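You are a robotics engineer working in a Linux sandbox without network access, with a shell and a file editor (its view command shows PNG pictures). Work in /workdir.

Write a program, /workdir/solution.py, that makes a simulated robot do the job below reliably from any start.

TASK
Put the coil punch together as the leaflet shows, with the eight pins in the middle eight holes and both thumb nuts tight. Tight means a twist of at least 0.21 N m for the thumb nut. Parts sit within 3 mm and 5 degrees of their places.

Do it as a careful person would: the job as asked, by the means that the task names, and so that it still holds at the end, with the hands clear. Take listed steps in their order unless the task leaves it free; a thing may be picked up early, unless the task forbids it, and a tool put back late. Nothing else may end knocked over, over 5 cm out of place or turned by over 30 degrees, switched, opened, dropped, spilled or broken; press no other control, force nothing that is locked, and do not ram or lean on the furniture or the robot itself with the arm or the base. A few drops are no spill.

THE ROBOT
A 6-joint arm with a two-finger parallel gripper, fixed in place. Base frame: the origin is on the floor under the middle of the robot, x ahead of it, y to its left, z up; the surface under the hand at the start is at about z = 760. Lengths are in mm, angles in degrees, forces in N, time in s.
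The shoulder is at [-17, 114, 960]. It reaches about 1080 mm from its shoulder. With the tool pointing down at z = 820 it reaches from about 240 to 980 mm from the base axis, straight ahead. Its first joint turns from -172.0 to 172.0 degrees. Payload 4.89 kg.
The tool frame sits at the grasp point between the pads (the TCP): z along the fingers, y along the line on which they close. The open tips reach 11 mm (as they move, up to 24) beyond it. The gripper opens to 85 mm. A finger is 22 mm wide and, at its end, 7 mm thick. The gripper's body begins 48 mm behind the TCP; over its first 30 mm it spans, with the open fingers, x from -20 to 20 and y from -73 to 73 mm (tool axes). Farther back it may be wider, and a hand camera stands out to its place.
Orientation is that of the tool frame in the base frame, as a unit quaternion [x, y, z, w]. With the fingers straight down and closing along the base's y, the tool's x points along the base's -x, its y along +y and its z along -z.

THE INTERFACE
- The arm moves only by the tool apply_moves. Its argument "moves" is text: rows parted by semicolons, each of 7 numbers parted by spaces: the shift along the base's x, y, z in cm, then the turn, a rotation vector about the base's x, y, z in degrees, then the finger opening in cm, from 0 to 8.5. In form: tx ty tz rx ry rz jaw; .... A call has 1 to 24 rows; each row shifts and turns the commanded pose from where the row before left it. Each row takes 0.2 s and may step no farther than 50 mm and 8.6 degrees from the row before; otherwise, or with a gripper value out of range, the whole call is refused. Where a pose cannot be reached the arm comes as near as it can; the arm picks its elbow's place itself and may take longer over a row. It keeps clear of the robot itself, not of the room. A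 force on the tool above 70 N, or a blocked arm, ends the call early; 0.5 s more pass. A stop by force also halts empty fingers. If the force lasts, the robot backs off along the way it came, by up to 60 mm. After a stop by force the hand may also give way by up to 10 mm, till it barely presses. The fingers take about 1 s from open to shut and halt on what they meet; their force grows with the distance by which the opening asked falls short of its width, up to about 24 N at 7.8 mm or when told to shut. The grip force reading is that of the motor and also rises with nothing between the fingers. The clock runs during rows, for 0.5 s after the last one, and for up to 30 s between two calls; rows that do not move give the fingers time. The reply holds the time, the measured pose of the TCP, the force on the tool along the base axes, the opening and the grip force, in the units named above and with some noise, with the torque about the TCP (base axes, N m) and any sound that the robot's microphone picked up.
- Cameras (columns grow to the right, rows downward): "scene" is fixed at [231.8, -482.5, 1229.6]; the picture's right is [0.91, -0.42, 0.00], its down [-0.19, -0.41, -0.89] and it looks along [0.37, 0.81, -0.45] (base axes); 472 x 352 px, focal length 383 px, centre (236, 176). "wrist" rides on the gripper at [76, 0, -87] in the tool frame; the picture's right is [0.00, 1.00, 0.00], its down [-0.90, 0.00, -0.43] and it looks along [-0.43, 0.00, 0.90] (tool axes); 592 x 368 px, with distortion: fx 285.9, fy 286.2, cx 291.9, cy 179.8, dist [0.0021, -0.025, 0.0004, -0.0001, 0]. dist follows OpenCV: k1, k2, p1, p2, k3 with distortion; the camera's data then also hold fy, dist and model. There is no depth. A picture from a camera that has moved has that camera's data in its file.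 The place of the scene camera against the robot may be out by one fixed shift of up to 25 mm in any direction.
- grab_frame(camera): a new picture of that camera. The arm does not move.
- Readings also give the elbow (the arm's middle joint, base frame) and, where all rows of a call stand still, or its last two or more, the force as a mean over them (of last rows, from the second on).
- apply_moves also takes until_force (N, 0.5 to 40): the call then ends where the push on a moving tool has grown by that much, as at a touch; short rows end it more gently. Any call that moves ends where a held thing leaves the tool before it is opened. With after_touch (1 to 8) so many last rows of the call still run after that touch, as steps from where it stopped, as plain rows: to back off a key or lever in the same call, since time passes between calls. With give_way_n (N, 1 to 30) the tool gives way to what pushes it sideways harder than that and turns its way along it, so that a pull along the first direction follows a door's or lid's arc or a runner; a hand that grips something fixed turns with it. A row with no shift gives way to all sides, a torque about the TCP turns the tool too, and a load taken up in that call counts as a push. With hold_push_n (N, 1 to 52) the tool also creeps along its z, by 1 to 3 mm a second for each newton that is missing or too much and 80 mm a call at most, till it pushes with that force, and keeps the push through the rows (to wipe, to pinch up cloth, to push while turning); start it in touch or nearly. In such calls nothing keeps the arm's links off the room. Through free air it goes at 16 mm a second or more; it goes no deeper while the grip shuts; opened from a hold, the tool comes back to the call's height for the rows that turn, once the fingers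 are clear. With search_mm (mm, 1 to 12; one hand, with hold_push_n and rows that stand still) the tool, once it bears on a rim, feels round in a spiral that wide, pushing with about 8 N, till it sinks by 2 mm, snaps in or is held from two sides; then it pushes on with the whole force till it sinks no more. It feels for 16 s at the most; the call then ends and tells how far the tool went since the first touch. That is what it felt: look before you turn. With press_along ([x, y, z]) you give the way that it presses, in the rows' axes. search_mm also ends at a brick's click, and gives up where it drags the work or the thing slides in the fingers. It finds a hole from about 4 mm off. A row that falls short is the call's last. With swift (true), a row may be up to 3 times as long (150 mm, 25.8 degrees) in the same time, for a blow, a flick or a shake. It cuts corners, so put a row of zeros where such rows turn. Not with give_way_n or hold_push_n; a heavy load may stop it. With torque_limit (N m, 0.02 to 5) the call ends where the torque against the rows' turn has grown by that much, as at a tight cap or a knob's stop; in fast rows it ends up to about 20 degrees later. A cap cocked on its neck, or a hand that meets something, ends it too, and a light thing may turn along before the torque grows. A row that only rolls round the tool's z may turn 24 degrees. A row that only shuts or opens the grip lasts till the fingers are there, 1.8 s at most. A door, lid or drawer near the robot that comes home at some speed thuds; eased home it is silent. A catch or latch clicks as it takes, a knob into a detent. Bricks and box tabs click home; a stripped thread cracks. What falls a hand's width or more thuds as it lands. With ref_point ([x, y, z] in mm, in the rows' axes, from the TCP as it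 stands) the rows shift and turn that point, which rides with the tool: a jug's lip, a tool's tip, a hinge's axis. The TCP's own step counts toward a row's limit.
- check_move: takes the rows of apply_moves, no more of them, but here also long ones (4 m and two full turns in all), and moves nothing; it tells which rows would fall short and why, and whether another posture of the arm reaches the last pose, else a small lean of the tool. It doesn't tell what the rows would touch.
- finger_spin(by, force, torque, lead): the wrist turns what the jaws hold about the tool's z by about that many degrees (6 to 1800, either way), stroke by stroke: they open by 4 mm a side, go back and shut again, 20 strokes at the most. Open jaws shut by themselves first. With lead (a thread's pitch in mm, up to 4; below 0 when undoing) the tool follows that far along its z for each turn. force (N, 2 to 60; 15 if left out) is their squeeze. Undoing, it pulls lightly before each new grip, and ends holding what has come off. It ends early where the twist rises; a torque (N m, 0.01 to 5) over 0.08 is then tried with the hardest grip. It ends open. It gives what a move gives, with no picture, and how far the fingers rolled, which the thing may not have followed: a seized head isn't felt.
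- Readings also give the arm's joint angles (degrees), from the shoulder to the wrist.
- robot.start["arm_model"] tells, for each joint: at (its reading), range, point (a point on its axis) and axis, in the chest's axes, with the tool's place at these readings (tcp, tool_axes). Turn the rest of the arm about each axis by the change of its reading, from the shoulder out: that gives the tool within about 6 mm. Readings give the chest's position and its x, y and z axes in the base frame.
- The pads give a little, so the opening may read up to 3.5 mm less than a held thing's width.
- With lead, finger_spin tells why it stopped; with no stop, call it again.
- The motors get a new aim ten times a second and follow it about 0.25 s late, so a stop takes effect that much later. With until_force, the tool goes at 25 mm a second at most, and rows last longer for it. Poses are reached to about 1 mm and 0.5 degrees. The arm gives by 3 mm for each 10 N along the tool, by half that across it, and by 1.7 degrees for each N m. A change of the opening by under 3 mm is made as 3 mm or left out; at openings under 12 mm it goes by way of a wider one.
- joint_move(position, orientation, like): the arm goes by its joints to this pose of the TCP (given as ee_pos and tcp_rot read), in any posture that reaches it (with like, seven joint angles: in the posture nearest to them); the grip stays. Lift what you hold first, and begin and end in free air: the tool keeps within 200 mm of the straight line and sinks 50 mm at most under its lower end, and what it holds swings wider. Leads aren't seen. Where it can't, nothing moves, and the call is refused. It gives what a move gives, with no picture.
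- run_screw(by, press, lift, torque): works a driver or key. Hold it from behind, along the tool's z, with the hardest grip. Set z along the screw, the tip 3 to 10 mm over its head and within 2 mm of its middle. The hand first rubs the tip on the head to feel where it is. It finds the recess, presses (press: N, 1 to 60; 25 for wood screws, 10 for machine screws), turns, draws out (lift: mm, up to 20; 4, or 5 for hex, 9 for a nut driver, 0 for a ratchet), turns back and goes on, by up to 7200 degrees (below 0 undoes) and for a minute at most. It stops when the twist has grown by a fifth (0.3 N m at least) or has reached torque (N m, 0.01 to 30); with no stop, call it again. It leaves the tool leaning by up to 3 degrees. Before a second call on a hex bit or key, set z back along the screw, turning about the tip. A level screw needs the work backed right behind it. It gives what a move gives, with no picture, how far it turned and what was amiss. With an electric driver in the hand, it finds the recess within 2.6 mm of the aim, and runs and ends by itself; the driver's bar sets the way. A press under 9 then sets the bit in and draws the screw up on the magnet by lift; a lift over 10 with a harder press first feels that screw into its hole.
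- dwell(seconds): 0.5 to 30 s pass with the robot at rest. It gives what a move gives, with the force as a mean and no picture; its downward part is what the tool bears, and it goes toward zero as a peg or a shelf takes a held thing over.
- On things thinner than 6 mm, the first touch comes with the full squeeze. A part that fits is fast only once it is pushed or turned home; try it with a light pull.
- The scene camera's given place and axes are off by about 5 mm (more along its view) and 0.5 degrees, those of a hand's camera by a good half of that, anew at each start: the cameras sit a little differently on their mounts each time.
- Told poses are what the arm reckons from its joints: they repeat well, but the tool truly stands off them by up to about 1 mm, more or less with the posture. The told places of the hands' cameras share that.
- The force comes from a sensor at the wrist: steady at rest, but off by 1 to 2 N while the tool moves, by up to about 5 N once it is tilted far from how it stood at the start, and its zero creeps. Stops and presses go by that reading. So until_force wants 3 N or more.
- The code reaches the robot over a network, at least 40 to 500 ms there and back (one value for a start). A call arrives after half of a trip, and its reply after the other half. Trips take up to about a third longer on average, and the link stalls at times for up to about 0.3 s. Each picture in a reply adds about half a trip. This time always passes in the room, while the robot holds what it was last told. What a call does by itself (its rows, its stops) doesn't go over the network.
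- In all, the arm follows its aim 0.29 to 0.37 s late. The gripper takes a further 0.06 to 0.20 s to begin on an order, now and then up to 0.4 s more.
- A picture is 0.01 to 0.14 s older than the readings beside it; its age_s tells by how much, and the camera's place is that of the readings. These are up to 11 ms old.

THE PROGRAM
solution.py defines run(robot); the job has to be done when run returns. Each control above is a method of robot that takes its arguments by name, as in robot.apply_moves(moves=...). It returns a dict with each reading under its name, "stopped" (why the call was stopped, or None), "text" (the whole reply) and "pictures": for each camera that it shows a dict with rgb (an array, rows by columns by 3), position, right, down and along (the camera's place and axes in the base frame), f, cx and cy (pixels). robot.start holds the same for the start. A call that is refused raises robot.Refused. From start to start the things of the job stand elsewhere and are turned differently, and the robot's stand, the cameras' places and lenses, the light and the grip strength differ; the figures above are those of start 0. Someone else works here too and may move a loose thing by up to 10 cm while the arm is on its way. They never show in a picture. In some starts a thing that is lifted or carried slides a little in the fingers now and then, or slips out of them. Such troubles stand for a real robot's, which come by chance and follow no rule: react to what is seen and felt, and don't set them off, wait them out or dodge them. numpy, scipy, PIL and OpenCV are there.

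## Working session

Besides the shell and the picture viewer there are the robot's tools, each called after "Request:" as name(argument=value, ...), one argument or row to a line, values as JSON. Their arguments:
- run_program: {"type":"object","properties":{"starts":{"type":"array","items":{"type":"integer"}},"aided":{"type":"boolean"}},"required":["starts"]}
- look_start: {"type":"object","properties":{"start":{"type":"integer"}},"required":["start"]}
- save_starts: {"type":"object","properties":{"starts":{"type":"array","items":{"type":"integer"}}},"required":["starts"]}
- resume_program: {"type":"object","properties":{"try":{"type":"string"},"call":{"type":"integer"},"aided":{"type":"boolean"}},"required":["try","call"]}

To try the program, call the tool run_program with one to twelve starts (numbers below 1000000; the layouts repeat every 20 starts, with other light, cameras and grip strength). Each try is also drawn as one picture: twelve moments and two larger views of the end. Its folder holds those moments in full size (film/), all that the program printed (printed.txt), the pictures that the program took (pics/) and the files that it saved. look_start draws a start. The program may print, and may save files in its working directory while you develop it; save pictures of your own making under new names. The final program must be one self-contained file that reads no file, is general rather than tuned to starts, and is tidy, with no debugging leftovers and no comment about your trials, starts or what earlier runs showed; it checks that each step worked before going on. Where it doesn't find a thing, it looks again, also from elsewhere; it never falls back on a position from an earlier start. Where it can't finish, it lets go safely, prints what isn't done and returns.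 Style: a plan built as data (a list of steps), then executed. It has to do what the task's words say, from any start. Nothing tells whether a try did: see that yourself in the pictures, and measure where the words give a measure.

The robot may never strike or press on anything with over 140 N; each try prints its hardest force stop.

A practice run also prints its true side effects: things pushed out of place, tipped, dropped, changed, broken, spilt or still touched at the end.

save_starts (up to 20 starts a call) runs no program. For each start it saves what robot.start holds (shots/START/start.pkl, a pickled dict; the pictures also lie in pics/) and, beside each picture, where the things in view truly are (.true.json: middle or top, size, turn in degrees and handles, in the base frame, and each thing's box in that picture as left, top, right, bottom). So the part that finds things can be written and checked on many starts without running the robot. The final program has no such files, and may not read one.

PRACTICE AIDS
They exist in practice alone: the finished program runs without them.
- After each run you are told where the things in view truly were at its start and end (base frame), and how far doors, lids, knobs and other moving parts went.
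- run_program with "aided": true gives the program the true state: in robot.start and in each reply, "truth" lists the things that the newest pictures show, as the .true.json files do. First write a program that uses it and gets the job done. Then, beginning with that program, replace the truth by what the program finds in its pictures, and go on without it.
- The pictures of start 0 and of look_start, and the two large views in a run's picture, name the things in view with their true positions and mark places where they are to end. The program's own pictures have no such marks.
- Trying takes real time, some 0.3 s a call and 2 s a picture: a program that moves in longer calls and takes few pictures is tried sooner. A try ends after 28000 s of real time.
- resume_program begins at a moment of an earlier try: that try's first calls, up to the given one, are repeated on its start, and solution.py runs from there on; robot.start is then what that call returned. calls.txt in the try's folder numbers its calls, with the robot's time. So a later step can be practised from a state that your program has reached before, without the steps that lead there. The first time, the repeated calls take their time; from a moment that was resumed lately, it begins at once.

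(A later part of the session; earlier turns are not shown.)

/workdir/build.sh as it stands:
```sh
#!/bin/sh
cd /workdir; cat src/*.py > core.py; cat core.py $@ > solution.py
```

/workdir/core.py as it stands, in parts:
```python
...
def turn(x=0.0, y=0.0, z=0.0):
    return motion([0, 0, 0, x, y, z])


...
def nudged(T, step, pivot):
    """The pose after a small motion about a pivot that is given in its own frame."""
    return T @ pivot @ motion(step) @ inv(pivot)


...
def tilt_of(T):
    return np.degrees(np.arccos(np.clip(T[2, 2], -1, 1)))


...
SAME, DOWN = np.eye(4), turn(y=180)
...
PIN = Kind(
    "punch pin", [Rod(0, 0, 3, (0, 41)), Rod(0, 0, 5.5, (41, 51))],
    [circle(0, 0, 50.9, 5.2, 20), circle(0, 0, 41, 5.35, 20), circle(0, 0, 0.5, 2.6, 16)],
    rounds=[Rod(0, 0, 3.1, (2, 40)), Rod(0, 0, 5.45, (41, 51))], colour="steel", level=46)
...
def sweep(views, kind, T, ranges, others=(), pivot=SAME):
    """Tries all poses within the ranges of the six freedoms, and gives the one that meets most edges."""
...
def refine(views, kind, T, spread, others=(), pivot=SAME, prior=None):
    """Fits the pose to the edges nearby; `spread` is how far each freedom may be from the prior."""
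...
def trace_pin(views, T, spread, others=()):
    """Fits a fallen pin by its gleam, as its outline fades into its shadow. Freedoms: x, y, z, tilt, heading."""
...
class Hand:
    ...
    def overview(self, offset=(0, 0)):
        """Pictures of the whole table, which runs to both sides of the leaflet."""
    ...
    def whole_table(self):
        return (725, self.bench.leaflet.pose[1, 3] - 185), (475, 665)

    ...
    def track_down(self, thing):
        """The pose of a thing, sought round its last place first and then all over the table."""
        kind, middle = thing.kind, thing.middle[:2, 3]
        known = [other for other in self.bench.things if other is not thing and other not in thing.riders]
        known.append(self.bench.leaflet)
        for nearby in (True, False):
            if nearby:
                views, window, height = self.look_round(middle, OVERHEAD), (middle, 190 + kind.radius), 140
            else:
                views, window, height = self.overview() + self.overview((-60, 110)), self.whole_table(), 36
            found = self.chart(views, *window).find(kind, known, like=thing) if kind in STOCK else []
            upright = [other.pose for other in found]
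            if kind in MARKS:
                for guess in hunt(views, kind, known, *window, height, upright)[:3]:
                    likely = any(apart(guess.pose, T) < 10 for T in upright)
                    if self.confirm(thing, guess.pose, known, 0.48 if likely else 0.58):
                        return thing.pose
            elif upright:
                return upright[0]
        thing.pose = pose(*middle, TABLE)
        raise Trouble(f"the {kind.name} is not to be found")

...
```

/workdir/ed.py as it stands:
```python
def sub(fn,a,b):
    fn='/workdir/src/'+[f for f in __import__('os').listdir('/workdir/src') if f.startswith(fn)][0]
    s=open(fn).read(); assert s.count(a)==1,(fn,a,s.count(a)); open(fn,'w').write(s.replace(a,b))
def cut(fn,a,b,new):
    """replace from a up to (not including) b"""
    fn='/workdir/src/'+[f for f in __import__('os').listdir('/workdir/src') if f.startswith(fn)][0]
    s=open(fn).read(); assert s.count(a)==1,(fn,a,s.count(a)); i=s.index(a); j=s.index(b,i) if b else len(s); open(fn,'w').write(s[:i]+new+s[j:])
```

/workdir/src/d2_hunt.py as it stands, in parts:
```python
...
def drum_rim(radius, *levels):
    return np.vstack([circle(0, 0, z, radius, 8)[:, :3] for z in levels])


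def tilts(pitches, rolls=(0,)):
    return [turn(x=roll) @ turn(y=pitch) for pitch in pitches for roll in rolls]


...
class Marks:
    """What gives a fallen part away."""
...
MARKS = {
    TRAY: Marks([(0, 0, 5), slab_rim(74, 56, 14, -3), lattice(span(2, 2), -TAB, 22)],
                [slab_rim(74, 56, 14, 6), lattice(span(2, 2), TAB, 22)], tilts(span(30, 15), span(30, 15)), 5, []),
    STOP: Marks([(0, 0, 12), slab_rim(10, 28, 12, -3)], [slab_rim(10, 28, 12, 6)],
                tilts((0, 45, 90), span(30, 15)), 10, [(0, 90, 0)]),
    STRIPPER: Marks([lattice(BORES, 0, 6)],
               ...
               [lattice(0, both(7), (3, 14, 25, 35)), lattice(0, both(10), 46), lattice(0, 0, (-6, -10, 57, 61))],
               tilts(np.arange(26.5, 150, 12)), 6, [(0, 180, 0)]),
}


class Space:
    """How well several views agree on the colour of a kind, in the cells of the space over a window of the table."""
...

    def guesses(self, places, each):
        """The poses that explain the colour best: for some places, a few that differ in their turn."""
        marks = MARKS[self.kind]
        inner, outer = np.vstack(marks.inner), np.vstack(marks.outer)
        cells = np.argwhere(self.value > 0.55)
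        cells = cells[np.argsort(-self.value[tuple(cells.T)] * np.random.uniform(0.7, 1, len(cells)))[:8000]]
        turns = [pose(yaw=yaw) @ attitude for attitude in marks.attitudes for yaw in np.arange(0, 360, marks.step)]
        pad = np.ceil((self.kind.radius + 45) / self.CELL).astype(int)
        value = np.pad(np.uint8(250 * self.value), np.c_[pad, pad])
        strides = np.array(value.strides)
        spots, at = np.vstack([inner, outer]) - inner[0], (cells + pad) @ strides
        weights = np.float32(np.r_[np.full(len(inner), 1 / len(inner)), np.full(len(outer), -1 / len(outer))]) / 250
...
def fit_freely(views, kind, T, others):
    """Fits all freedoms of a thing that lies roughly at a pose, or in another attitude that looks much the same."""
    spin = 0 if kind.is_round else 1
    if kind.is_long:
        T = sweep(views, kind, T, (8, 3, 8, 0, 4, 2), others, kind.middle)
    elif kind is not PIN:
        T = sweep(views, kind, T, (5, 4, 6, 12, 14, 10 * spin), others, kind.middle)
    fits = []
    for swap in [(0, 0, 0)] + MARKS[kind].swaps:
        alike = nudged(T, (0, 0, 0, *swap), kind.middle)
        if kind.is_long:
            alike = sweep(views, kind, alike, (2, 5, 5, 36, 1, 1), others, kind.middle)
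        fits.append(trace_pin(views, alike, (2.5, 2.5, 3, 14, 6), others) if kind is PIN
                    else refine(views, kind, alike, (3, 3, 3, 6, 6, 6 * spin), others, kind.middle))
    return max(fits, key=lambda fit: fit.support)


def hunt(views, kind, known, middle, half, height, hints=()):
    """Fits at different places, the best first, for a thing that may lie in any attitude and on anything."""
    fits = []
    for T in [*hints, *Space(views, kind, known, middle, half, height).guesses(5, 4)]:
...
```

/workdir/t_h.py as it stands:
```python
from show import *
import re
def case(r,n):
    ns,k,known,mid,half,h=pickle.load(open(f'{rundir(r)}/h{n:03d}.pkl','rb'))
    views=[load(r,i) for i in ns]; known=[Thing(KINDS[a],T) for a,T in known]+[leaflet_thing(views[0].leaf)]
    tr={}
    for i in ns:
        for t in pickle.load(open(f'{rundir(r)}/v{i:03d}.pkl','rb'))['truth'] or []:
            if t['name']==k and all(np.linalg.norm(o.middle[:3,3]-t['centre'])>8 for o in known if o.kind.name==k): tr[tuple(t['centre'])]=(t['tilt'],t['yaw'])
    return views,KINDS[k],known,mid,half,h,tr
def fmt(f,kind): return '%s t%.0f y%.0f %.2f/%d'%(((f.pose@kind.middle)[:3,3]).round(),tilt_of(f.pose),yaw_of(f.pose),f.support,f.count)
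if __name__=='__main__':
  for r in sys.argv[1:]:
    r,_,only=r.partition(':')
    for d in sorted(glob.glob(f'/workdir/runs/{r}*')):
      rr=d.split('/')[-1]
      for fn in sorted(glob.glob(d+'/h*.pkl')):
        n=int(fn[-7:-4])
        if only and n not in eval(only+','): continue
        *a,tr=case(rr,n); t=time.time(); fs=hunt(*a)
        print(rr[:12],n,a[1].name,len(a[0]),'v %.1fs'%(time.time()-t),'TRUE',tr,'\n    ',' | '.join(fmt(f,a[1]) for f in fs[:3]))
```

```bash
cd /workdir && cat > e1.py <<'E'
from ed import *
sub('d2','''               tilts(np.arange(26.5, 150, 12)), 6, [(0, 180, 0)]),
}
''','''               tilts(np.arange(26.5, 150, 12)), 6, [(0, 180, 0)]),
}
PIN_ON_END = Marks([(0, 0, 50), drum_rim(3, 50)], [drum_rim(10, 50)], [SAME], 360, [])      # only its top gleams
''')
sub('d2','''    def guesses(self, places, each):
        """The poses that explain the colour best: for some places, a few that differ in their turn."""
        marks = MARKS[self.kind]
''','''    def guesses(self, marks, places, each):
        """The poses that explain the colour best: for some places, a few that differ in their turn."""
''')
cut('d2','    spin = 0 if kind.is_round else 1\n','    return max(fits, key=lambda fit: fit.support)\n\n\ndef hunt','''    spin = 0 if kind.is_round else 1
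    if kind.is_long:
        T = sweep(views, kind, T, (8, 3, 8, 0, 4, 2), others, kind.middle)
    elif kind is not PIN:
        T = sweep(views, kind, T, (5, 4, 6, 12, 14, 10 * spin), others, kind.middle)
    fits = []
    for swap in [(0, 0, 0)] + MARKS[kind].swaps:
        alike = nudged(T, (0, 0, 0, *swap), kind.middle)
        if kind.is_long:
            alike = sweep(views, kind, alike, (2, 5, 5, 36, 1, 1), others, kind.middle)
        if kind is not PIN:
            fits.append(refine(views, kind, alike, (3, 3, 3, 6, 6, 6 * spin), others, kind.middle))
        elif tilt_of(T) < 5:
            fits.append(refine(views, kind, sweep(views, kind, alike, (5, 5, 9, 0, 0, 0), others), (3, 3, 3, 0, 0, 0),
                               others))
        else:
            fits.append(trace_pin(views, alike, (2.5, 2.5, 3, 14, 6), others))
''')
sub('d2','''    fits = []
    for T in [*hints, *Space(views, kind, known, middle, half, height).guesses(5, 4)]:
''','''    space, fits = Space(views, kind, known, middle, half, height), []
    for T in [*hints, *space.guesses(MARKS[kind], 5, 4), *(space.guesses(PIN_ON_END, 6, 1) if kind is PIN else ())]:
''')
sub('g','''                views, window, height = self.overview() + self.overview((-60, 110)), self.whole_table(), 36
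''','''                views, window = self.overview() + self.overview((-60, 110)), self.whole_table()
                height = 57 if kind is PIN else 36
''')
E
cat ed.py; python e1.py && ./build.sh dev_log.py && grep -n "def fit_freely" -A26 src/d2_hunt.py && sed -i 's/\*a,tr=case(rr,n); t=time.time()/*a,tr=case(rr,n); a[5]=57 if a[5]==36 and a[1] is PIN else a[5]; t=time.time()/' t_h.py && OMP_NUM_THREADS=1 python t_h.py 055_start105:66,69,72,75,95,104,110,113,133,142,148,180,189,209,227,230,250
```

```text
def sub(fn,a,b):
    fn='/workdir/src/'+[f for f in __import__('os').listdir('/workdir/src') if f.startswith(fn)][0]
    s=open(fn).read(); assert s.count(a)==1,(fn,a,s.count(a)); open(fn,'w').write(s.replace(a,b))
def cut(fn,a,b,new):
    """replace from a up to (not including) b"""
    fn='/workdir/src/'+[f for f in __import__('os').listdir('/workdir/src') if f.startswith(fn)][0]
    s=open(fn).read(); assert s.count(a)==1,(fn,a,s.count(a)); i=s.index(a); j=s.index(b,i) if b else len(s); open(fn,'w').write(s[:i]+new+s[j:])
133:def fit_freely(views, kind, T, others):
134-    """Fits all freedoms of a thing that lies roughly at a pose, or in another attitude that looks much the same."""
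135-    spin = 0 if kind.is_round else 1
136-    if kind.is_long:
137-        T = sweep(views, kind, T, (8, 3, 8, 0, 4, 2), others, kind.middle)
138-    elif kind is not PIN:
139-        T = sweep(views, kind, T, (5, 4, 6, 12, 14, 10 * spin), others, kind.middle)
140-    fits = []
141-    for swap in [(0, 0, 0)] + MARKS[kind].swaps:
142-        alike = nudged(T, (0, 0, 0, *swap), kind.middle)
143-        if kind.is_long:
144-            alike = sweep(views, kind, alike, (2, 5, 5, 36, 1, 1), others, kind.middle)
145-        if kind is not PIN:
146-            fits.append(refine(views, kind, alike, (3, 3, 3, 6, 6, 6 * spin), others, kind.middle))
147-        elif tilt_of(T) < 5:
148-            fits.append(refine(views, kind, sweep(views, kind, alike, (5, 5, 9, 0, 0, 0), others), (3, 3, 3, 0, 0, 0),
149-                               others))
150-        else:
151-            fits.append(trace_pin(views, alike, (2.5, 2.5, 3, 14, 6), others))
152-    return max(fits, key=lambda fit: fit.support)
153-
154-
155-def hunt(views, kind, known, middle, half, height, hints=()):
156-    """Fits at different places, the best first, for a thing that may lie in any attitude and on anything."""
157-    space, fits = Space(views, kind, known, middle, half, height), []
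158-    for T in [*hints, *space.guesses(MARKS[kind], 5, 4), *(space.guesses(PIN_ON_END, 6, 1) if kind is PIN else ())]:
159-        others = [thing for thing in known if apart(thing.pose, T) < thing.kind.radius + kind.radius + 80]
055_start105 66 punch pin 3 v 2.9s TRUE {} 
     [677. 210. 783.] t0 y0 0.83/223 | [473. 297. 820.] t160 y136 0.54/168
055_start105 69 punch pin 3 v 3.6s TRUE {} 
     [523. 297. 844.] t45 y-150 0.39/192 | [517. 260. 826.] t44 y115 0.38/176
055_start105 72 punch pin 3 v 1.6s TRUE {} 
     [677. 209. 785.] t0 y0 0.82/237
055_start105 75 punch pin 20 v 27.5s TRUE {} 
     [676. 209. 788.] t0 y0 0.83/224 | [597. 417. 816.] t104 y63 0.76/108 | [533. 222. 812.] t85 y154 0.50/132
055_start105 95 punch pin 3 v 1.4s TRUE {} 
     
055_start105 104 punch pin 3 v 4.2s TRUE {} 
     [677. 209. 783.] t0 y0 0.81/223 | [472. 298. 815.] t161 y134 0.47/180
055_start105 110 punch pin 3 v 2.6s TRUE {} 
     [677. 209. 786.] t0 y0 0.81/237
055_start105 113 punch pin 20 v 25.4s TRUE {} 
     [677. 209. 787.] t0 y0 0.77/225 | [694. 716. 780.] t136 y44 0.62/212 | [598. 418. 819.] t111 y56 0.68/64
055_start105 133 punch pin 3 v 1.1s TRUE {} 
     
055_start105 142 punch pin 3 v 2.6s TRUE {} 
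     [677. 209. 783.] t0 y0 0.74/221 | [481. 295. 819.] t143 y148 0.47/168
055_start105 148 punch pin 3 v 1.7s TRUE {} 
     [677. 209. 785.] t0 y0 0.88/237
055_start105 180 punch pin 3 v 2.8s TRUE {} 
     [677. 209. 783.] t0 y0 0.78/221 | [471. 296. 816.] t161 y141 0.44/192
055_start105 189 punch pin 20 v 23.2s TRUE {} 
     [676. 209. 787.] t0 y0 0.78/225 | [597. 416. 816.] t97 y64 0.74/104 | [523. 250. 819.] t114 y-105 0.56/192
055_start105 209 punch pin 3 v 1.5s TRUE {} 
     [692. 694. 780.] t146 y38 0.63/160
055_start105 227 punch pin 3 v 2.1s TRUE {} 
     
055_start105 230 punch pin 20 v 24.2s TRUE {} 
     [677. 209. 786.] t0 y0 0.81/224 | [597. 416. 819.] t103 y63 0.76/100 | [697. 722. 775.] t47 y-128 0.59/228
055_start105 250 punch pin 3 v 1.0s TRUE {} 
     
```

```bash
cd /workdir && sed -i 's/hold_push_n.: 8/hold_push_n.: 5/' ev && ./lg 055_start105 | sed -n 327,339p; ./ev 055 150 14 | grep -v "not to be found"; cat src/e_arm.py
```

```text
[1134] HUNT punch pin [291, 292, 293, 294, 295, 296, 297, 298, 299, 300, 301, 302, 303, 304, 305, 306, 307, 308, 309, 310] 
[1134] TROUBLE the punch pin is not to be found
[1155] fit measure pin block [314, 315, 316] d [-0.31 -0.16 0.12 0. 0. -0.09] at [741.1 78.5 760.1] 75.22 sup 0.97/398
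[1155] fit find_in_nest punch pin [314, 315, 316] d [0.17 0.35 0.44 -0.52 0.53 0.] at [746.8 30.6 764.6] 75.22 sup 0.15/152
[1155] fit find_in_nest punch pin [314, 315, 316] d [-0.06 -0.1 0.47 0.51 0.26 0.] at [712.3 39.5 764.6] 75.22 sup 0.13/158
[1155] fit find_in_nest punch pin [314, 315, 316] d [0.1 0.16 0.09 0.54 -0.44 -0.] at [754.6 59.5 764.2] 75.22 sup 0.13/159
[1155] fit find_in_nest punch pin [314, 315, 316] d [0.06 0.08 0.56 -0.43 -0.25 0.] at [719.9 68.6 764.7] 75.22 sup 0.13/159
[1155] fit find_in_nest punch pin [314, 315, 316] d [0.06 0.14 -0.15 0.2 0.47 -0.] at [762.3 88.5 764.] 75.22 sup 0.15/160
[1155] fit find_in_nest punch pin [314, 315, 316] d [-0.01 -0.04 0.35 -0.08 -0.11 0.] at [727.6 97.5 764.5] 75.22 sup 0.16/158
[1155] fit find_in_nest punch pin [314, 315, 316] d [-0.03 -0.04 0.25 0.95 -0.94 -0.] at [770.1 117.3 764.4] 75.22 sup 0.12/158
[1155] fit find_in_nest punch pin [314, 315, 316] d [-0.18 0.01 -0.09 -0.63 0.12 -0.] at [735.2 126.4 764.] 75.22 sup 0.14/157
[1158] move 33 {} STOP None z 358.5 F [0.6 0. 0.2] M [0.02 0.08 0.01] w 85.3
[1158] TROUBLE the arm stopped on its way (None)
## 055_start104
s1 [80] move 9 {4} STOP row 8: F z 43.1 F [-1.2 0. -1.7] M [0. -0.04 -0.06] w 14.0
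s3 [141] move 0 {SEARCH} STOP None z 65.2 F [0.8 -0.8 2.9] M [-0.01 -0.18 -0.03] w 33.9
s4 [160] TROUBLE the fingers did not get hold of the die spring
## 055_start105
s4 [193] SOUND thud
s4 [193] TROUBLE the die spring has slipped out of the fingers
s6 [299] move 0 {SEARCH} STOP row 3: it sank and bears again, or is held from two sides z 102.5 F [-0.2 0. -1.7] M [-0.04 -0.01 0.02] w 34.0
s11 [426] SOUND thud
s11 [426] TROUBLE the punch pin has slipped out of the fingers
s14 [1158] TROUBLE the arm stopped on its way (None)
## 055_start106
s15 [586] move 0 {SEARCH} STOP row 3: it sank and bears again, or is held from two sides z 117.3 F [-0.2 1.8 0.1] M [-0.29 -0.09 0.04] w 27.9
s16 [616] move 9 {4} STOP row 4: F z 155.5 F [0.1 1.9 -1.] M [-0.26 -0.01 0.03] w 27.6
## 055_start107
s12 [619] move 0 {SEARCH} STOP row 3: it sank and bears again, or is held from two sides z 113.7 F [-0.5 0.8 1.1] M [0. 0. 0.01] w 10.8
s15 [712] move 0 {SEARCH} STOP row 3: it sank and bears again, or is held from two sides z 117.2 F [0.1 0.2 -0.7] M [-0.01 0.02 0.01] w 28.1
## 055_start108
## 055_start109
s1 [81] move 9 {4} STOP row 8: F z 43.3 F [-1.5 0.7 -0.6] M [-0.02 -0.08 0.09] w 14.0
s3 [152] move 0 {SEARCH} STOP row 3: it sank and bears again, or is held from two sides z 120.2 F [0.1 -0.7 0.6] M [0.07 0. 0.] w 34.0
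s3 [158] move 0 {SEARCH} STOP row 3: it sank and bears again, or is held from two sides z 115.9 F [-0.1 0. 1.] M [0.05 -0.02 0.02] w 34.0
s3 [164] move 0 {SEARCH} STOP row 3: it sank and bears again, or is held from two sides z 115.3 F [0.1 0.2 0.4] M [0.08 -0.03 0.02] w 34.0
s3 [170] move 0 {SEARCH} STOP row 3: it sank and bears again, or is held from two sides z 115.1 F [-0.2 -0.8 0.5] M [0.03 0.01 0.] w 34.0
s3 [175] TROUBLE the stripper plate sticks on its way down
s6 [293] move 0 {SEARCH} STOP row 3: it sank and bears again, or is held from two sides z 100.4 F [0.6 0.6 -0.8] M [0.04 0.01 0.03] w 34.0
s7 [323] move 0 {SEARCH} STOP row 3: it sank and bears again, or is held from two sides z 115.1 F [0.7 1.2 -0.3] M [-0.03 0. 0.01] w 10.8
s7 [325] move 0 {SEARCH} STOP row 3: it sank and bears again, or is held from two sides z 115.1 F [-0.4 -0.9 0.2] M [-0.07 -0.05 0.] w 10.8
s7 [327] move 0 {SEARCH} STOP row 3: it sank and bears again, or is held from two sides z 115.4 F [0.2 1.5 -0.6] M [-0.03 0.01 0.] w 10.8
s7 [329] move 0 {SEARCH} STOP row 3: it sank and bears again, or is held from two sides z 115.1 F [1.2 1.3 -0.1] M [-0.05 0.01 0.] w 10.8
s7 [330] TROUBLE the punch pin sticks on its way down
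s7 [348] move 0 {SEARCH} STOP row 3: it sank and bears again, or is held from two sides z 115.2 F [0.8 -1.5 0.] M [-0.09 0.02 0.01] w 10.8
s7 [350] move 0 {SEARCH} STOP row 3: it sank and bears again, or is held from two sides z 115.1 F [0.3 1.4 0.4] M [0. -0.02 0.01] w 10.8
## 055_start110
s1 [134] move 9 {4} STOP row 7: F z 42.7 F [0.4 1.2 -0.6] M [-0.04 0.1 0.] w 14.0
s3 [178] TROUBLE the stripper plate has slipped out of the fingers
s3 [229] move 0 {SEARCH} STOP row 3: it sank and bears again, or is held from two sides z 64.4 F [0.3 0.2 -1.1] M [-0.07 0.11 0.] w 34.0
s4 [248] SOUND thud
s4 [248] TROUBLE the die spring has slipped out of the fingers
s15 [679] move 0 {SEARCH} STOP row 3: it sank and bears again, or is held from two sides z 120.9 F [0.8 0.1 1.5] M [-0.04 0.05 0.] w 28.0
## 055_start111
s1 [203] move 9 {4} STOP row 7: F z 43.0 F [-0.8 -1.3 -0.2] M [0.04 -0.04 0.07] w 13.9
s5 [350] move 0 {SEARCH} STOP row 3: it sank and bears again, or is held from two sides z 86.5 F [-0.7 -0.1 0.9] M [0.02 -0.06 0.01] w 18.0
s6 [386] move 0 {SEARCH} STOP row 3: it sank and bears again, or is held from two sides z 98.6 F [0.3 0.5 -2.7] M [-0.04 -0.1 -0.33] w 34.5
s15 [654] move 0 {SEARCH} STOP row 3: it sank and bears again, or is held from two sides z 117.2 F [-1.5 0.3 1.9] M [0.06 0.09 -0.01] w 28.1
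## 055_start112
s15 [586] move 9 {5} STOP row 6: F z 159.2 F [-1.2 0.2 0.3] M [-0.06 -0.22 0.] w 28.1
s15 [595] move 9 {5} STOP row 6: F z 159.1 F [-1.1 1. 0.7] M [-0.11 -0.22 0.01] w 28.1
s15 [608] move 9 {5} STOP row 6: F z 158.9 F [-1.4 -0.2 -1.3] M [-0.02 -0.2 -0.01] w 28.1
s15 [618] move 9 {5} STOP row 6: F z 159.7 F [-1.8 -0.4 0.6] M [0.17 -0.25 -0.01] w 28.1
s15 [627] move 9 {5} STOP row 6: F z 159.1 F [-0.9 -0.1 0.5] M [0.02 -0.15 -0.03] w 28.1
s15 [642] move 9 {5} STOP row 7: F z 159.2 F [-1.1 0. 0.6] M [0.01 -0.17 0.] w 28.1
s15 [662] move 9 {5} STOP row 7: F z 159.0 F [-1.8 0.7 0.5] M [-0.12 -0.28 0.] w 28.1
s15 [679] move 9 {5} STOP row 6: F z 158.9 F [-1.6 0.8 0.7] M [0.22 -0.21 0.01] w 28.1
s15 [680] TROUBLE the pressure bar does not go on
s15 [693] move 9 {5} STOP row 7: F z 159.3 F [-1.1 1.1 1.2] M [-0.17 -0.17 0.] w 28.1
s15 [705] move 9 {5} STOP row 6: F z 159.2 F [-0.8 0.3 -1.6] M [-0.12 -0.12 -0.01] w 28.1
s15 [713] move 9 {5} STOP row 7: F z 159.2 F [-1.5 0.5 0.5] M [-0.16 -0.24 -0.01] w 28.1
s15 [720] move 9 {5} STOP row 7: F z 159.1 F [-1.3 0.4 0.8] M [-0.09 -0.23 0.01] w 28.1
s15 [729] move 9 {5} STOP row 7: F z 159.2 F [-1.2 -0.1 0.5] M [-0.06 -0.21 -0.03] w 28.1
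## 055_start113
s5 [279] move 0 {SEARCH} STOP row 3: it sank and bears again, or is held from two sides z 87.3 F [1.6 0.8 -0.4] M [-0.01 0.11 0.] w 17.1
s15 [577] move 0 {SEARCH} STOP row 3: it sank and bears again, or is held from two sides z 117.0 F [0.2 0.4 1.] M [-0.11 -0.03 -0.04] w 28.1
# ---------------------------------------------------------------- the arm

class Chain:
    """The arm's kinematics, to tell in advance which poses it reaches."""

    def __init__(self, start):
        model, used = start["arm_model"], [0, 1, 3, 4, 5, 6]
        chest = np.eye(4)
        chest[:3, :3], chest[:3, 3] = np.array(start["chest axes"]).T, start["chest position"]
        self.home = np.array(model["at"])[used]
        self.limits = np.array(model["range"])[used] + [8, -8]
        self.limits[2, 0] += 12
        self.points = apply(chest, np.array(model["point"])[used])
        self.axes = np.array(model["axis"])[used] @ chest[:3, :3].T
        tool = np.eye(4)
        tool[:3, :3], tool[:3, 3] = np.array(model["tool_axes"]).T, model["tcp"]
        self.tool = chest @ tool

    def forward(self, joints):
        """The tool's pose, and the points and axes of the joints."""
        T, points, axes = np.eye(4), [], []
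        for point, axis, angle in zip(self.points, self.axes, joints - self.home):
            points.append(apply(T, point))
            axes.append(T[:3, :3] @ axis)
            step = turn(*axis * angle)
            step[:3, 3] = point - step[:3, :3] @ point
            T = T @ step
        return T @ self.tool, np.array(points), np.array(axes)

    def azimuth(self, T):
        return np.degrees(np.arctan2(*(T[:2, 3] - self.points[0, :2])[::-1]))

    def solve(self, T):
        """The joints for a pose, elbow up and with room to spare, or None."""
        joints = self.home.copy()
        swing = self.azimuth(T) - self.azimuth(self.tool)
        joints[0] += swing
        joints[5] += swing - wrap(yaw_of(T) - yaw_of(self.tool))
        for _ in range(25):
            now, points, axes = self.forward(joints)
            miss = np.r_[T[:3, 3] - now[:3, 3], 300 * np.radians(rotvec(T[:3, :3] @ now[:3, :3].T))]
            if np.linalg.norm(miss) < 0.5:
                joints[5] = wrap(joints[5])
                within = (joints > self.limits[:, 0]) & (joints < self.limits[:, 1])
                return joints if within.all() else None
            J = np.r_[np.cross(axes, now[:3, 3] - points).T, 300 * axes.T]
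            step = np.degrees(np.linalg.solve(J.T @ J + 100 * np.eye(6), J.T @ miss))
            joints += step / max(1, abs(step).max() / 25)
            joints[2] = max(joints[2], 5)
        return None

    def between(self, A, B, step, swing):
        """Poses from A to B. The tool turns the way round that its last joint allows."""
        yaw = wrap(yaw_of(B) - yaw_of(A))
        if abs(yaw) > 10:
            rolls = [wrap(self.home[5] + self.azimuth(T) - self.azimuth(self.tool) - yaw_of(T) + yaw_of(self.tool))
                     if joints is None else joints[5] for T in (A, B) for joints in [self.solve(T)]]
            wanted = self.azimuth(B) - self.azimuth(A) - (rolls[1] - rolls[0])
            yaw += 360 * np.round((wanted - yaw) / 360)
        lean = rotvec(pose(yaw=-yaw) @ B @ inv(A))
        shift = B[:3, 3] - A[:3, 3]
        n = int(max(1, np.ceil(np.linalg.norm(shift) / step), np.ceil(np.hypot(yaw, np.linalg.norm(lean)) / swing)))
        poses = [pose(yaw=s * yaw) @ turn(*s * lean) @ A for s in np.arange(1, n + 1) / n]
        for i, T in enumerate(poses):
            T[:3, 3] = A[:3, 3] + shift * (i + 1) / n
        return poses

    def through(self, start, goals, step=40.0):
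        poses = [start]
        for goal in goals:
            poses += self.between(poses[-1], goal, step, 8.0)
        return poses[1:]

    def reaches(self, *poses):
        return all(self.solve(T) is not None for T in poses)

    def drawn_in(self, T, distance):
        """The pose, that much nearer to the robot."""
        outward = np.r_[T[:2, 3] - self.points[0, :2], 0]
        return shifted(T, -distance * outward / np.linalg.norm(outward))

    def within_reach(self, T):
        """The nearest pose toward the robot that the arm reaches."""
        nearer = (self.drawn_in(T, distance) for distance in range(0, 300, 15))
        return next((near for near in nearer if self.reaches(near)), T)


class Arm:
    """Moves the tool to poses, and takes pictures."""

    def __init__(self, robot):
        self.robot, self.chain = robot, Chain(robot.start)
        self.read(robot.start)
        self.aim, self.jaw = self.pose, min(self.opening, 85.0)
        self.mount = inv(self.pose) @ told_pose(robot.start["pictures"]["wrist"])

    def read(self, reply):
        self.reply = reply
        self.pose = np.eye(4)
        self.pose[:3, :3] = Rotation.from_quat(reply["tcp_rot"]).as_matrix()
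        self.pose[:3, 3] = reply["ee_pos"]
        self.opening = reply["width"]

    def torque(self):
        """The torque on the tool at rest, as a mean of several readings."""
        return np.mean([self.robot.dwell(seconds=0.5)["wrist_torque"] for _ in range(4)], axis=0)

    def rows(self, poses):
        steps = [np.r_[(B[:3, 3] - A[:3, 3]) / 10, rotvec(B @ inv(A)), self.jaw / 10]
                 for A, B in zip([self.aim] + poses, poses)]
        return "; ".join(" ".join(f"{value:.4f}" for value in step) for step in steps)

    def can_follow(self, poses):
        some = poses[::-1][::len(poses) // 24 + 1][::-1]
        return not self.robot.check_move(moves=self.rows(some)).get("would fall short")

    def follow(self, poses, jaw=None, rest=0, **options):
        """Runs through the poses, a row each. Tells whether it got to the end."""
        self.jaw = self.jaw if jaw is None else float(np.clip(jaw, 0, 85))
        poses = poses + [poses[-1] if poses else self.aim] * rest
        for first in range(0, len(poses), 24):
            some = poses[first:first + 24]
            self.read(self.robot.apply_moves(moves=self.rows(some), **options))
            self.aim = some[-1]
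            miss = six_of(inv(self.aim) @ self.pose)
            if self.reply["stopped"] or np.linalg.norm(miss[:3]) > 12 or np.linalg.norm(miss[3:]) > 3:
                self.aim = self.pose
                return False
        return True

    def move(self, *goals, step=40.0, **options):
        return self.follow(self.chain.through(self.aim, goals, step), **options)

    def rise(self, height, **options):
        return self.move(raised(self.aim, height), **options)

    def grip(self, opening):
        self.follow([], jaw=opening, rest=3)

    def spin(self, **options):
        """Turns what the fingers hold, stroke by stroke. Gives the reason if it ends early."""
        self.read(self.robot.finger_spin(**options))
        self.aim, self.jaw = self.pose, self.opening
        return self.reply["stopped"]

    def settle(self, goal, point=(0, 0, 0), across=0.6, height=1.0, heading=1.0):
        """Brings a point of the tool's frame to where the goal has it, within these tolerances.

        The arm ignores tiny corrections, and lands a little differently after each larger one. So it
        steps aside and comes back, aiming off by its mean error, till it happens to land well.
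        """
        self.move(goal)
        errors = []
        for _ in range(10):
            if (abs(rotvec(goal @ inv(self.pose))) < (0.45, 0.45, heading)).all():
                break
            errors.append(rotvec(self.pose @ inv(self.aim)))
            aim = turn(*-np.mean(errors, axis=0)) @ goal
            aim[:3, 3] = self.aim[:3, 3]
            self.follow([aim @ pose(yaw=1.2), aim], rest=1)
        errors = []
        for attempt in range(24):
            miss = apply(goal, point) - apply(self.pose, point)
            if np.hypot(*miss[:2]) < across * (1 + attempt / 20) and abs(miss[2]) < height * (1 + attempt / 20):
                break
            errors.append(self.aim[:3, 3] + miss)
            aim = self.aim.copy()
            aim[:3, 3] = np.mean(errors, axis=0)
            self.follow([shifted(aim, [1.5, 1.5, 1.5]), aim], rest=1)

    def view(self):
        picture = self.robot.grab_frame(camera="wrist")["pictures"]["wrist"]
        return View(picture, self.pose, self.mount, self.opening)
```

```bash
cd /workdir && ./lg 055_start112 | awk '/== +15 /,/== +16 /' | cut -c1-170 | head -120
```

```text
[564] == 15 pressure bar on the posts t=904 cpu=55
[568] fit measure pressure bar [66] d [0.21 0.01 -1.19 -0. 0. -0.03] at [496.4 399.9 761.8] -117.37 sup 0.85/174
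[568] take pressure bar w 28 tilt 0 tool tilt 0
[570] settle [-0.11 0.08 0.01] [-0.29 -0.18 -0.15]
[571] move 11 {6} OK z 37.8 F [-1. 0.5 0.5] M [-0.06 -0.16 -0.01] w 40.3
[572] move 4 {4} OK z 33.9 F [-1. 0.1 -0.2] M [-0.01 -0.14 0.01] w 40.3
[574] move 6 {25} OK z 64.1 F [-1. 0.1 -2.3] M [-0.08 -0.14 0.01] w 28.1
[578] fit weigh_up pressure bar [67] d [0.07 0.24 0.5 0. -0.58 0.05] at [730.4 115.1 910.] -95.24 sup 0.70/63
[578] fit weigh_up pressure bar [67] d [0.52 0.25 0.92 -0.01 1.62 0.04] at [730.6 117.6 909.4] -95.23 sup 0.73/73
[578] fit weigh_up pressure bar [67] d [0.51 0.24 -0.11 0.03 1.9 0.06] at [730.7 117.8 908.8] -95.25 sup 0.73/73
[578] fit measure punch base [67] d [-0.25 0.34 -0.03 0. -0. 0.08] at [761.1 114. 760.1] -95.14 sup 1.00/73
[585] settle [0.02 0.13 -0.26] [0.34 0.09 0.02]
[586] move 9 {5} STOP row 6: F z 159.2 F [-1.2 0.2 0.3] M [-0.06 -0.22 0.] w 28.1
[587] move 6 {25} OK z 187.7 F [-1.4 0.1 -1.7] M [-0.08 -0.21 -0.03] w 28.1
[590] fit weigh_up pressure bar [68] d [0.05 -0.01 0.24 0. -0. -0.01] at [731.5 116.9 909.9] -95.15 sup 0.70/63
[590] fit weigh_up pressure bar [68] d [0.61 -0.04 0.48 0.01 1.9 0.01] at [731.8 119.9 909.6] -95.17 sup 0.71/73
[590] fit weigh_up pressure bar [68] d [0.43 0.01 -1.5 -0.01 -0.42 -0.04] at [731.7 119.1 907.9] -95.11 sup 0.75/73
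[590] fit measure punch base [68] d [0.2 -0.3 -0.05 0. -0. -0.02] at [761.3 113.7 760.1] -95.16 sup 0.99/73
[594] settle [0.12 -0.12 -0.07] [0.33 0.09 -0.01]
[595] move 9 {5} STOP row 6: F z 159.1 F [-1.1 1. 0.7] M [-0.11 -0.22 0.01] w 28.1
[596] move 6 {25} OK z 187.2 F [-0.7 0.8 -1.8] M [-0.18 -0.1 -0.03] w 28.1
[599] fit weigh_up pressure bar [69] d [-0.22 0.01 0.19 0.01 -0.17 -0.07] at [731.3 116.8 909.7] -94.92 sup 0.70/63
[599] fit weigh_up pressure bar [69] d [0.87 -0.04 0.31 -0.02 2.09 -0.01] at [731.6 119.1 909.3] -94.98 sup 0.74/73
[599] fit weigh_up pressure bar [69] d [0.77 -0.02 -0.51 -0.01 1.01 -0.02] at [731.6 118.9 908.2] -94.97 sup 0.77/73
[599] fit measure punch base [69] d [-0.17 0. -0. 0. 0. 0.17] at [761.2 113.7 760.1] -94.99 sup 1.00/73
[607] settle [-0.15 -0.03 -0.24] [0.15 -0.22 -0.07]
[608] move 9 {5} STOP row 6: F z 158.9 F [-1.4 -0.2 -1.3] M [-0.02 -0.2 -0.01] w 28.1
[609] move 6 {25} OK z 187.1 F [-1.4 0.3 -1.5] M [-0.11 -0.18 -0.02] w 28.1
[612] fit weigh_up pressure bar [70] d [0.01 0. 0.11 -0.01 0.02 -0.01] at [731.1 117.5 909.2] -95.07 sup 0.68/63
[612] fit weigh_up pressure bar [70] d [0.67 -0.03 0.39 -0.01 0.82 0.04] at [731.4 119.7 908.6] -95.12 sup 0.78/73
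[612] fit weigh_up pressure bar [70] d [0.63 -0.04 -1.63 -0. -0.16 0.05] at [731.4 119.3 907.] -95.14 sup 0.77/73
[612] fit measure punch base [70] d [-0.1 0.11 -0.03 0. -0. -0.11] at [761.1 113.8 760.] -95.1 sup 0.99/73
[617] settle [0.19 0.11 0.17] [0.27 0.01 -0.03]
[618] move 9 {5} STOP row 6: F z 159.7 F [-1.8 -0.4 0.6] M [0.17 -0.25 -0.01] w 28.1
[619] move 6 {25} OK z 187.3 F [-1.5 0.2 -1.8] M [-0.08 -0.21 -0.04] w 28.1
[622] fit weigh_up pressure bar [71] d [0.02 -0.02 0.06 -0. -0.07 0.02] at [731.9 117.1 909.3] -95.09 sup 0.68/63
[622] fit weigh_up pressure bar [71] d [0.67 -0.03 0.32 -0.02 0.79 0.02] at [732.1 119.3 908.7] -95.09 sup 0.77/73
[622] fit weigh_up pressure bar [71] d [0.04 -0.01 -1.18 -0. 0.13 0.01] at [731.8 117. 909.] -95.08 sup 0.71/63
[622] fit measure punch base [71] d [0.18 0.09 0.1 0. -0. -0.03] at [761.2 113.9 760.1] -95.13 sup 0.99/73
[626] settle [-0.06 -0.07 0.17] [0.35 0. -0.04]
[627] move 9 {5} STOP row 6: F z 159.1 F [-0.9 -0.1 0.5] M [0.02 -0.15 -0.03] w 28.1
[628] move 6 {25} OK z 187.6 F [-1.4 -0.1 -1.7] M [-0.04 -0.18 0.] w 28.1
[631] fit weigh_up pressure bar [72] d [0.13 0. 0.02 -0.01 0. -0.01] at [731.1 117.9 910.2] -94.91 sup 0.71/63
[631] fit measure punch base [72] d [-0.47 -0.04 0.08 -0. 0. 0.13] at [760.8 113.8 760.2] -95.0 sup 1.00/73
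[641] settle [-0.08 -0.22 -0.18] [-0.21 0.1 0.08]
[642] move 9 {5} STOP row 7: F z 159.2 F [-1.1 0. 0.6] M [0.01 -0.17 0.] w 28.1
[643] move 6 {25} OK z 187.0 F [-0.9 0.3 -1.5] M [-0.11 -0.13 -0.04] w 28.1
[646] fit weigh_up pressure bar [73] d [0.11 -0. 0.1 -0.01 0.15 -0.] at [730.1 117.4 909.6] -95.07 sup 0.71/65
[646] fit measure punch base [73] d [0.43 -0.08 -0.01 -0. -0. -0.17] at [761.2 113.7 760.2] -95.17 sup 0.98/42
[661] settle [-0.2 -0.14 0.07] [-0.07 -0.09 -0.01]
[662] move 9 {5} STOP row 7: F z 159.0 F [-1.8 0.7 0.5] M [-0.12 -0.28 0.] w 28.1
[663] move 6 {25} OK z 187.6 F [-1.4 0.8 -1.8] M [-0.18 -0.21 -0.02] w 28.1
[666] fit weigh_up pressure bar [74] d [0.09 -0.02 0.06 -0.01 -0.06 0.02] at [730.8 117. 910.2] -95.17 sup 0.68/65
[666] fit weigh_up pressure bar [74] d [0.84 0.01 0.17 -0.01 2.52 -0.02] at [731. 119.6 909.7] -95.14 sup 0.77/73
[666] fit weigh_up pressure bar [74] d [-0.13 -0.01 -1.07 -0. 0.2 0.01] at [730.8 116.7 909.8] -95.17 sup 0.69/67
[666] fit measure punch base [74] d [0.52 0.17 -0.28 0. 0. -0.49] at [760.6 113.9 759.9] -95.04 sup 0.99/73
[678] settle [0.2 0.17 -0.03] [0.2 -0.11 0.05]
[679] move 9 {5} STOP row 6: F z 158.9 F [-1.6 0.8 0.7] M [0.22 -0.21 0.01] w 28.1
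[680] move 6 {25} OK z 187.4 F [-1.5 0.9 -1.9] M [-0.2 -0.21 -0.03] w 28.1
[680] TROUBLE the pressure bar does not go on
[680] == 15 pressure bar on the posts t=1053 cpu=59
[683] fit weigh_up pressure bar [75] d [0.12 -0. 0.04 -0. 0.09 -0.] at [730.2 117.3 909.8] -95.09 sup 0.68/65
[683] fit weigh_up pressure bar [75] d [0.32 0. 0.37 -0. 1.03 -0.01] at [730.4 119.9 909.] -95.08 sup 0.77/73
[683] fit weigh_up pressure bar [75] d [0.79 -0.01 -0.5 0.01 1.49 0.01] at [730.4 119.7 908.3] -95.1 sup 0.77/73
[683] fit measure punch base [75] d [0.27 -0.06 0.02 0. -0. -0.02] at [760.9 113.9 759.9] -95.05 sup 0.99/73
[692] settle [-0.19 -0.11 0.07] [0.29 -0.12 0.03]
[693] move 9 {5} STOP row 7: F z 159.3 F [-1.1 1.1 1.2] M [-0.17 -0.17 0.] w 28.1
[694] move 6 {25} OK z 187.2 F [-2.1 0.5 -2.] M [-0.14 -0.3 -0.02] w 28.1
[697] fit weigh_up pressure bar [76] d [-0.48 0.02 -0. 0.01 0.1 -0.03] at [730.8 117.2 909.3] -95.06 sup 0.71/63
[697] fit measure punch base [76] d [0.15 -0.11 0.09 0. -0. -0.03] at [761. 113.7 760.] -95.09 sup 1.00/73
[704] settle [0.14 0.14 0.35] [-0.41 0.24 -0.03]
[705] move 9 {5} STOP row 6: F z 159.2 F [-0.8 0.3 -1.6] M [-0.12 -0.12 -0.01] w 28.1
[706] move 6 {25} OK z 187.5 F [-1.7 -0.2 -1.9] M [-0.03 -0.23 -0.02] w 28.1
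[709] fit weigh_up pressure bar [77] d [0.03 -0.01 -0.03 0.01 -0.01 0.02] at [730.9 117.5 909.7] -95.08 sup 0.70/63
[709] fit weigh_up pressure bar [77] d [0.7 0.03 0.15 -0.03 2.43 -0.05] at [731. 119.8 909.2] -95.01 sup 0.79/73
[709] fit weigh_up pressure bar [77] d [0.71 0.04 -0.93 -0.03 0.93 -0.05] at [731. 119.7 908.7] -95.01 sup 0.81/73
[709] fit measure punch base [77] d [0.06 0.04 -0.06 0. -0. -0.01] at [761.1 113.8 760.] -95.1 sup 1.00/74
[712] settle [-0.15 0.14 0.06] [-0.19 -0.16 -0.02]
[713] move 9 {5} STOP row 7: F z 159.2 F [-1.5 0.5 0.5] M [-0.16 -0.24 -0.01] w 28.1
[714] move 6 {25} OK z 187.6 F [-1.6 0. -1.7] M [-0.07 -0.23 -0.03] w 28.1
[717] fit weigh_up pressure bar [78] d [0.5 0.01 0.06 -0.01 0.02 -0.03] at [730.7 116.8 909.8] -95.04 sup 0.69/67
[717] fit weigh_up pressure bar [78] d [0.64 -0.02 0.01 -0.02 0.43 0.01] at [731.1 119.6 909.7] -95.08 sup 0.76/80
[717] fit weigh_up pressure bar [78] d [0.64 -0.02 0. -0.02 0.42 0.01] at [731. 119.6 909.7] -95.08 sup 0.78/86
[717] fit measure punch base [78] d [-0.16 -0.04 0.07 0. -0. 0.03] at [760.9 113.7 760.] -95.07 sup 1.00/74
[719] settle [-0.04 -0.14 0.03] [-0.08 0.07 -0.02]
[720] move 9 {5} STOP row 7: F z 159.1 F [-1.3 0.4 0.8] M [-0.09 -0.23 0.01] w 28.1
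[721] move 6 {25} OK z 187.0 F [-1.8 -0.6 -1.5] M [0.02 -0.26 -0.02] w 28.1
[724] fit weigh_up pressure bar [79] d [0.12 0.01 0.03 -0.03 0.08 -0.01] at [730.6 116.3 910.5] -95.03 sup 0.70/67
[724] fit measure punch base [79] d [0.19 -0.04 0.17 0. -0. -0.01] at [761.1 113.7 760.2] -95.07 sup 0.99/74
[728] settle [-0.13 -0.11 -0.13] [-0. 0.02 -0.04]
[729] move 9 {5} STOP row 7: F z 159.2 F [-1.2 -0.1 0.5] M [-0.06 -0.21 -0.03] w 28.1
[730] move 6 {25} OK z 188.0 F [-1. -0.3 -1.9] M [-0.04 -0.13 -0.02] w 28.1
[733] fit weigh_up pressure bar [80] d [-0. -0. 0.03 0. 0.07 0.01] at [731.8 116.2 909.9] -95.04 sup 0.66/67
[733] fit weigh_up pressure bar [80] d [0.91 0.01 0.06 -0.01 2.4 -0.] at [732.1 119.2 909.6] -95.03 sup 0.79/73
[733] fit measure punch base [80] d [0.05 0.08 -0.24 0. -0. 0.02] at [761.2 113.8 760.] -95.05 sup 1.00/73
[739] settle [-0.16 -0.1 0.05] [-0.1 -0.17 -0.02]
[740] move 15 {5} OK z 152.8 F [-1.9 0.4 -1.5] M [-0.12 -0.28 -0.01] w 28.1
[744] torque [-0.12 -0.26 -0.01]
[745] move 6 {5} STOP row 6: F z 141.2 F [-0.6 0.6 -1.4] M [-0.18 -0.15 0.] w 28.1
[746] move 0 {'hold_push_n': 5, 'search_mm': 2} STOP row 3: it sank and bears again, or is held from two sides z 119.9 F [-1.6 0.7 0.5] M [-0.14 -0.14 -0.04] w 28.1
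[747] move 5 {3} STOP row 4: F z 119.9 F [-1.2 0.4 0.5] M [-0.04 -0.17 -0.01] w 28.1
[750] fit leave pressure bar [81] d [0.73 -0.04 0.23 0. -0.17 -0.21] at [786. 110.9 846.2] -95.26 sup 0.93/146
[750] == 16 thumb nut 1 tight t=1142 cpu=61
```

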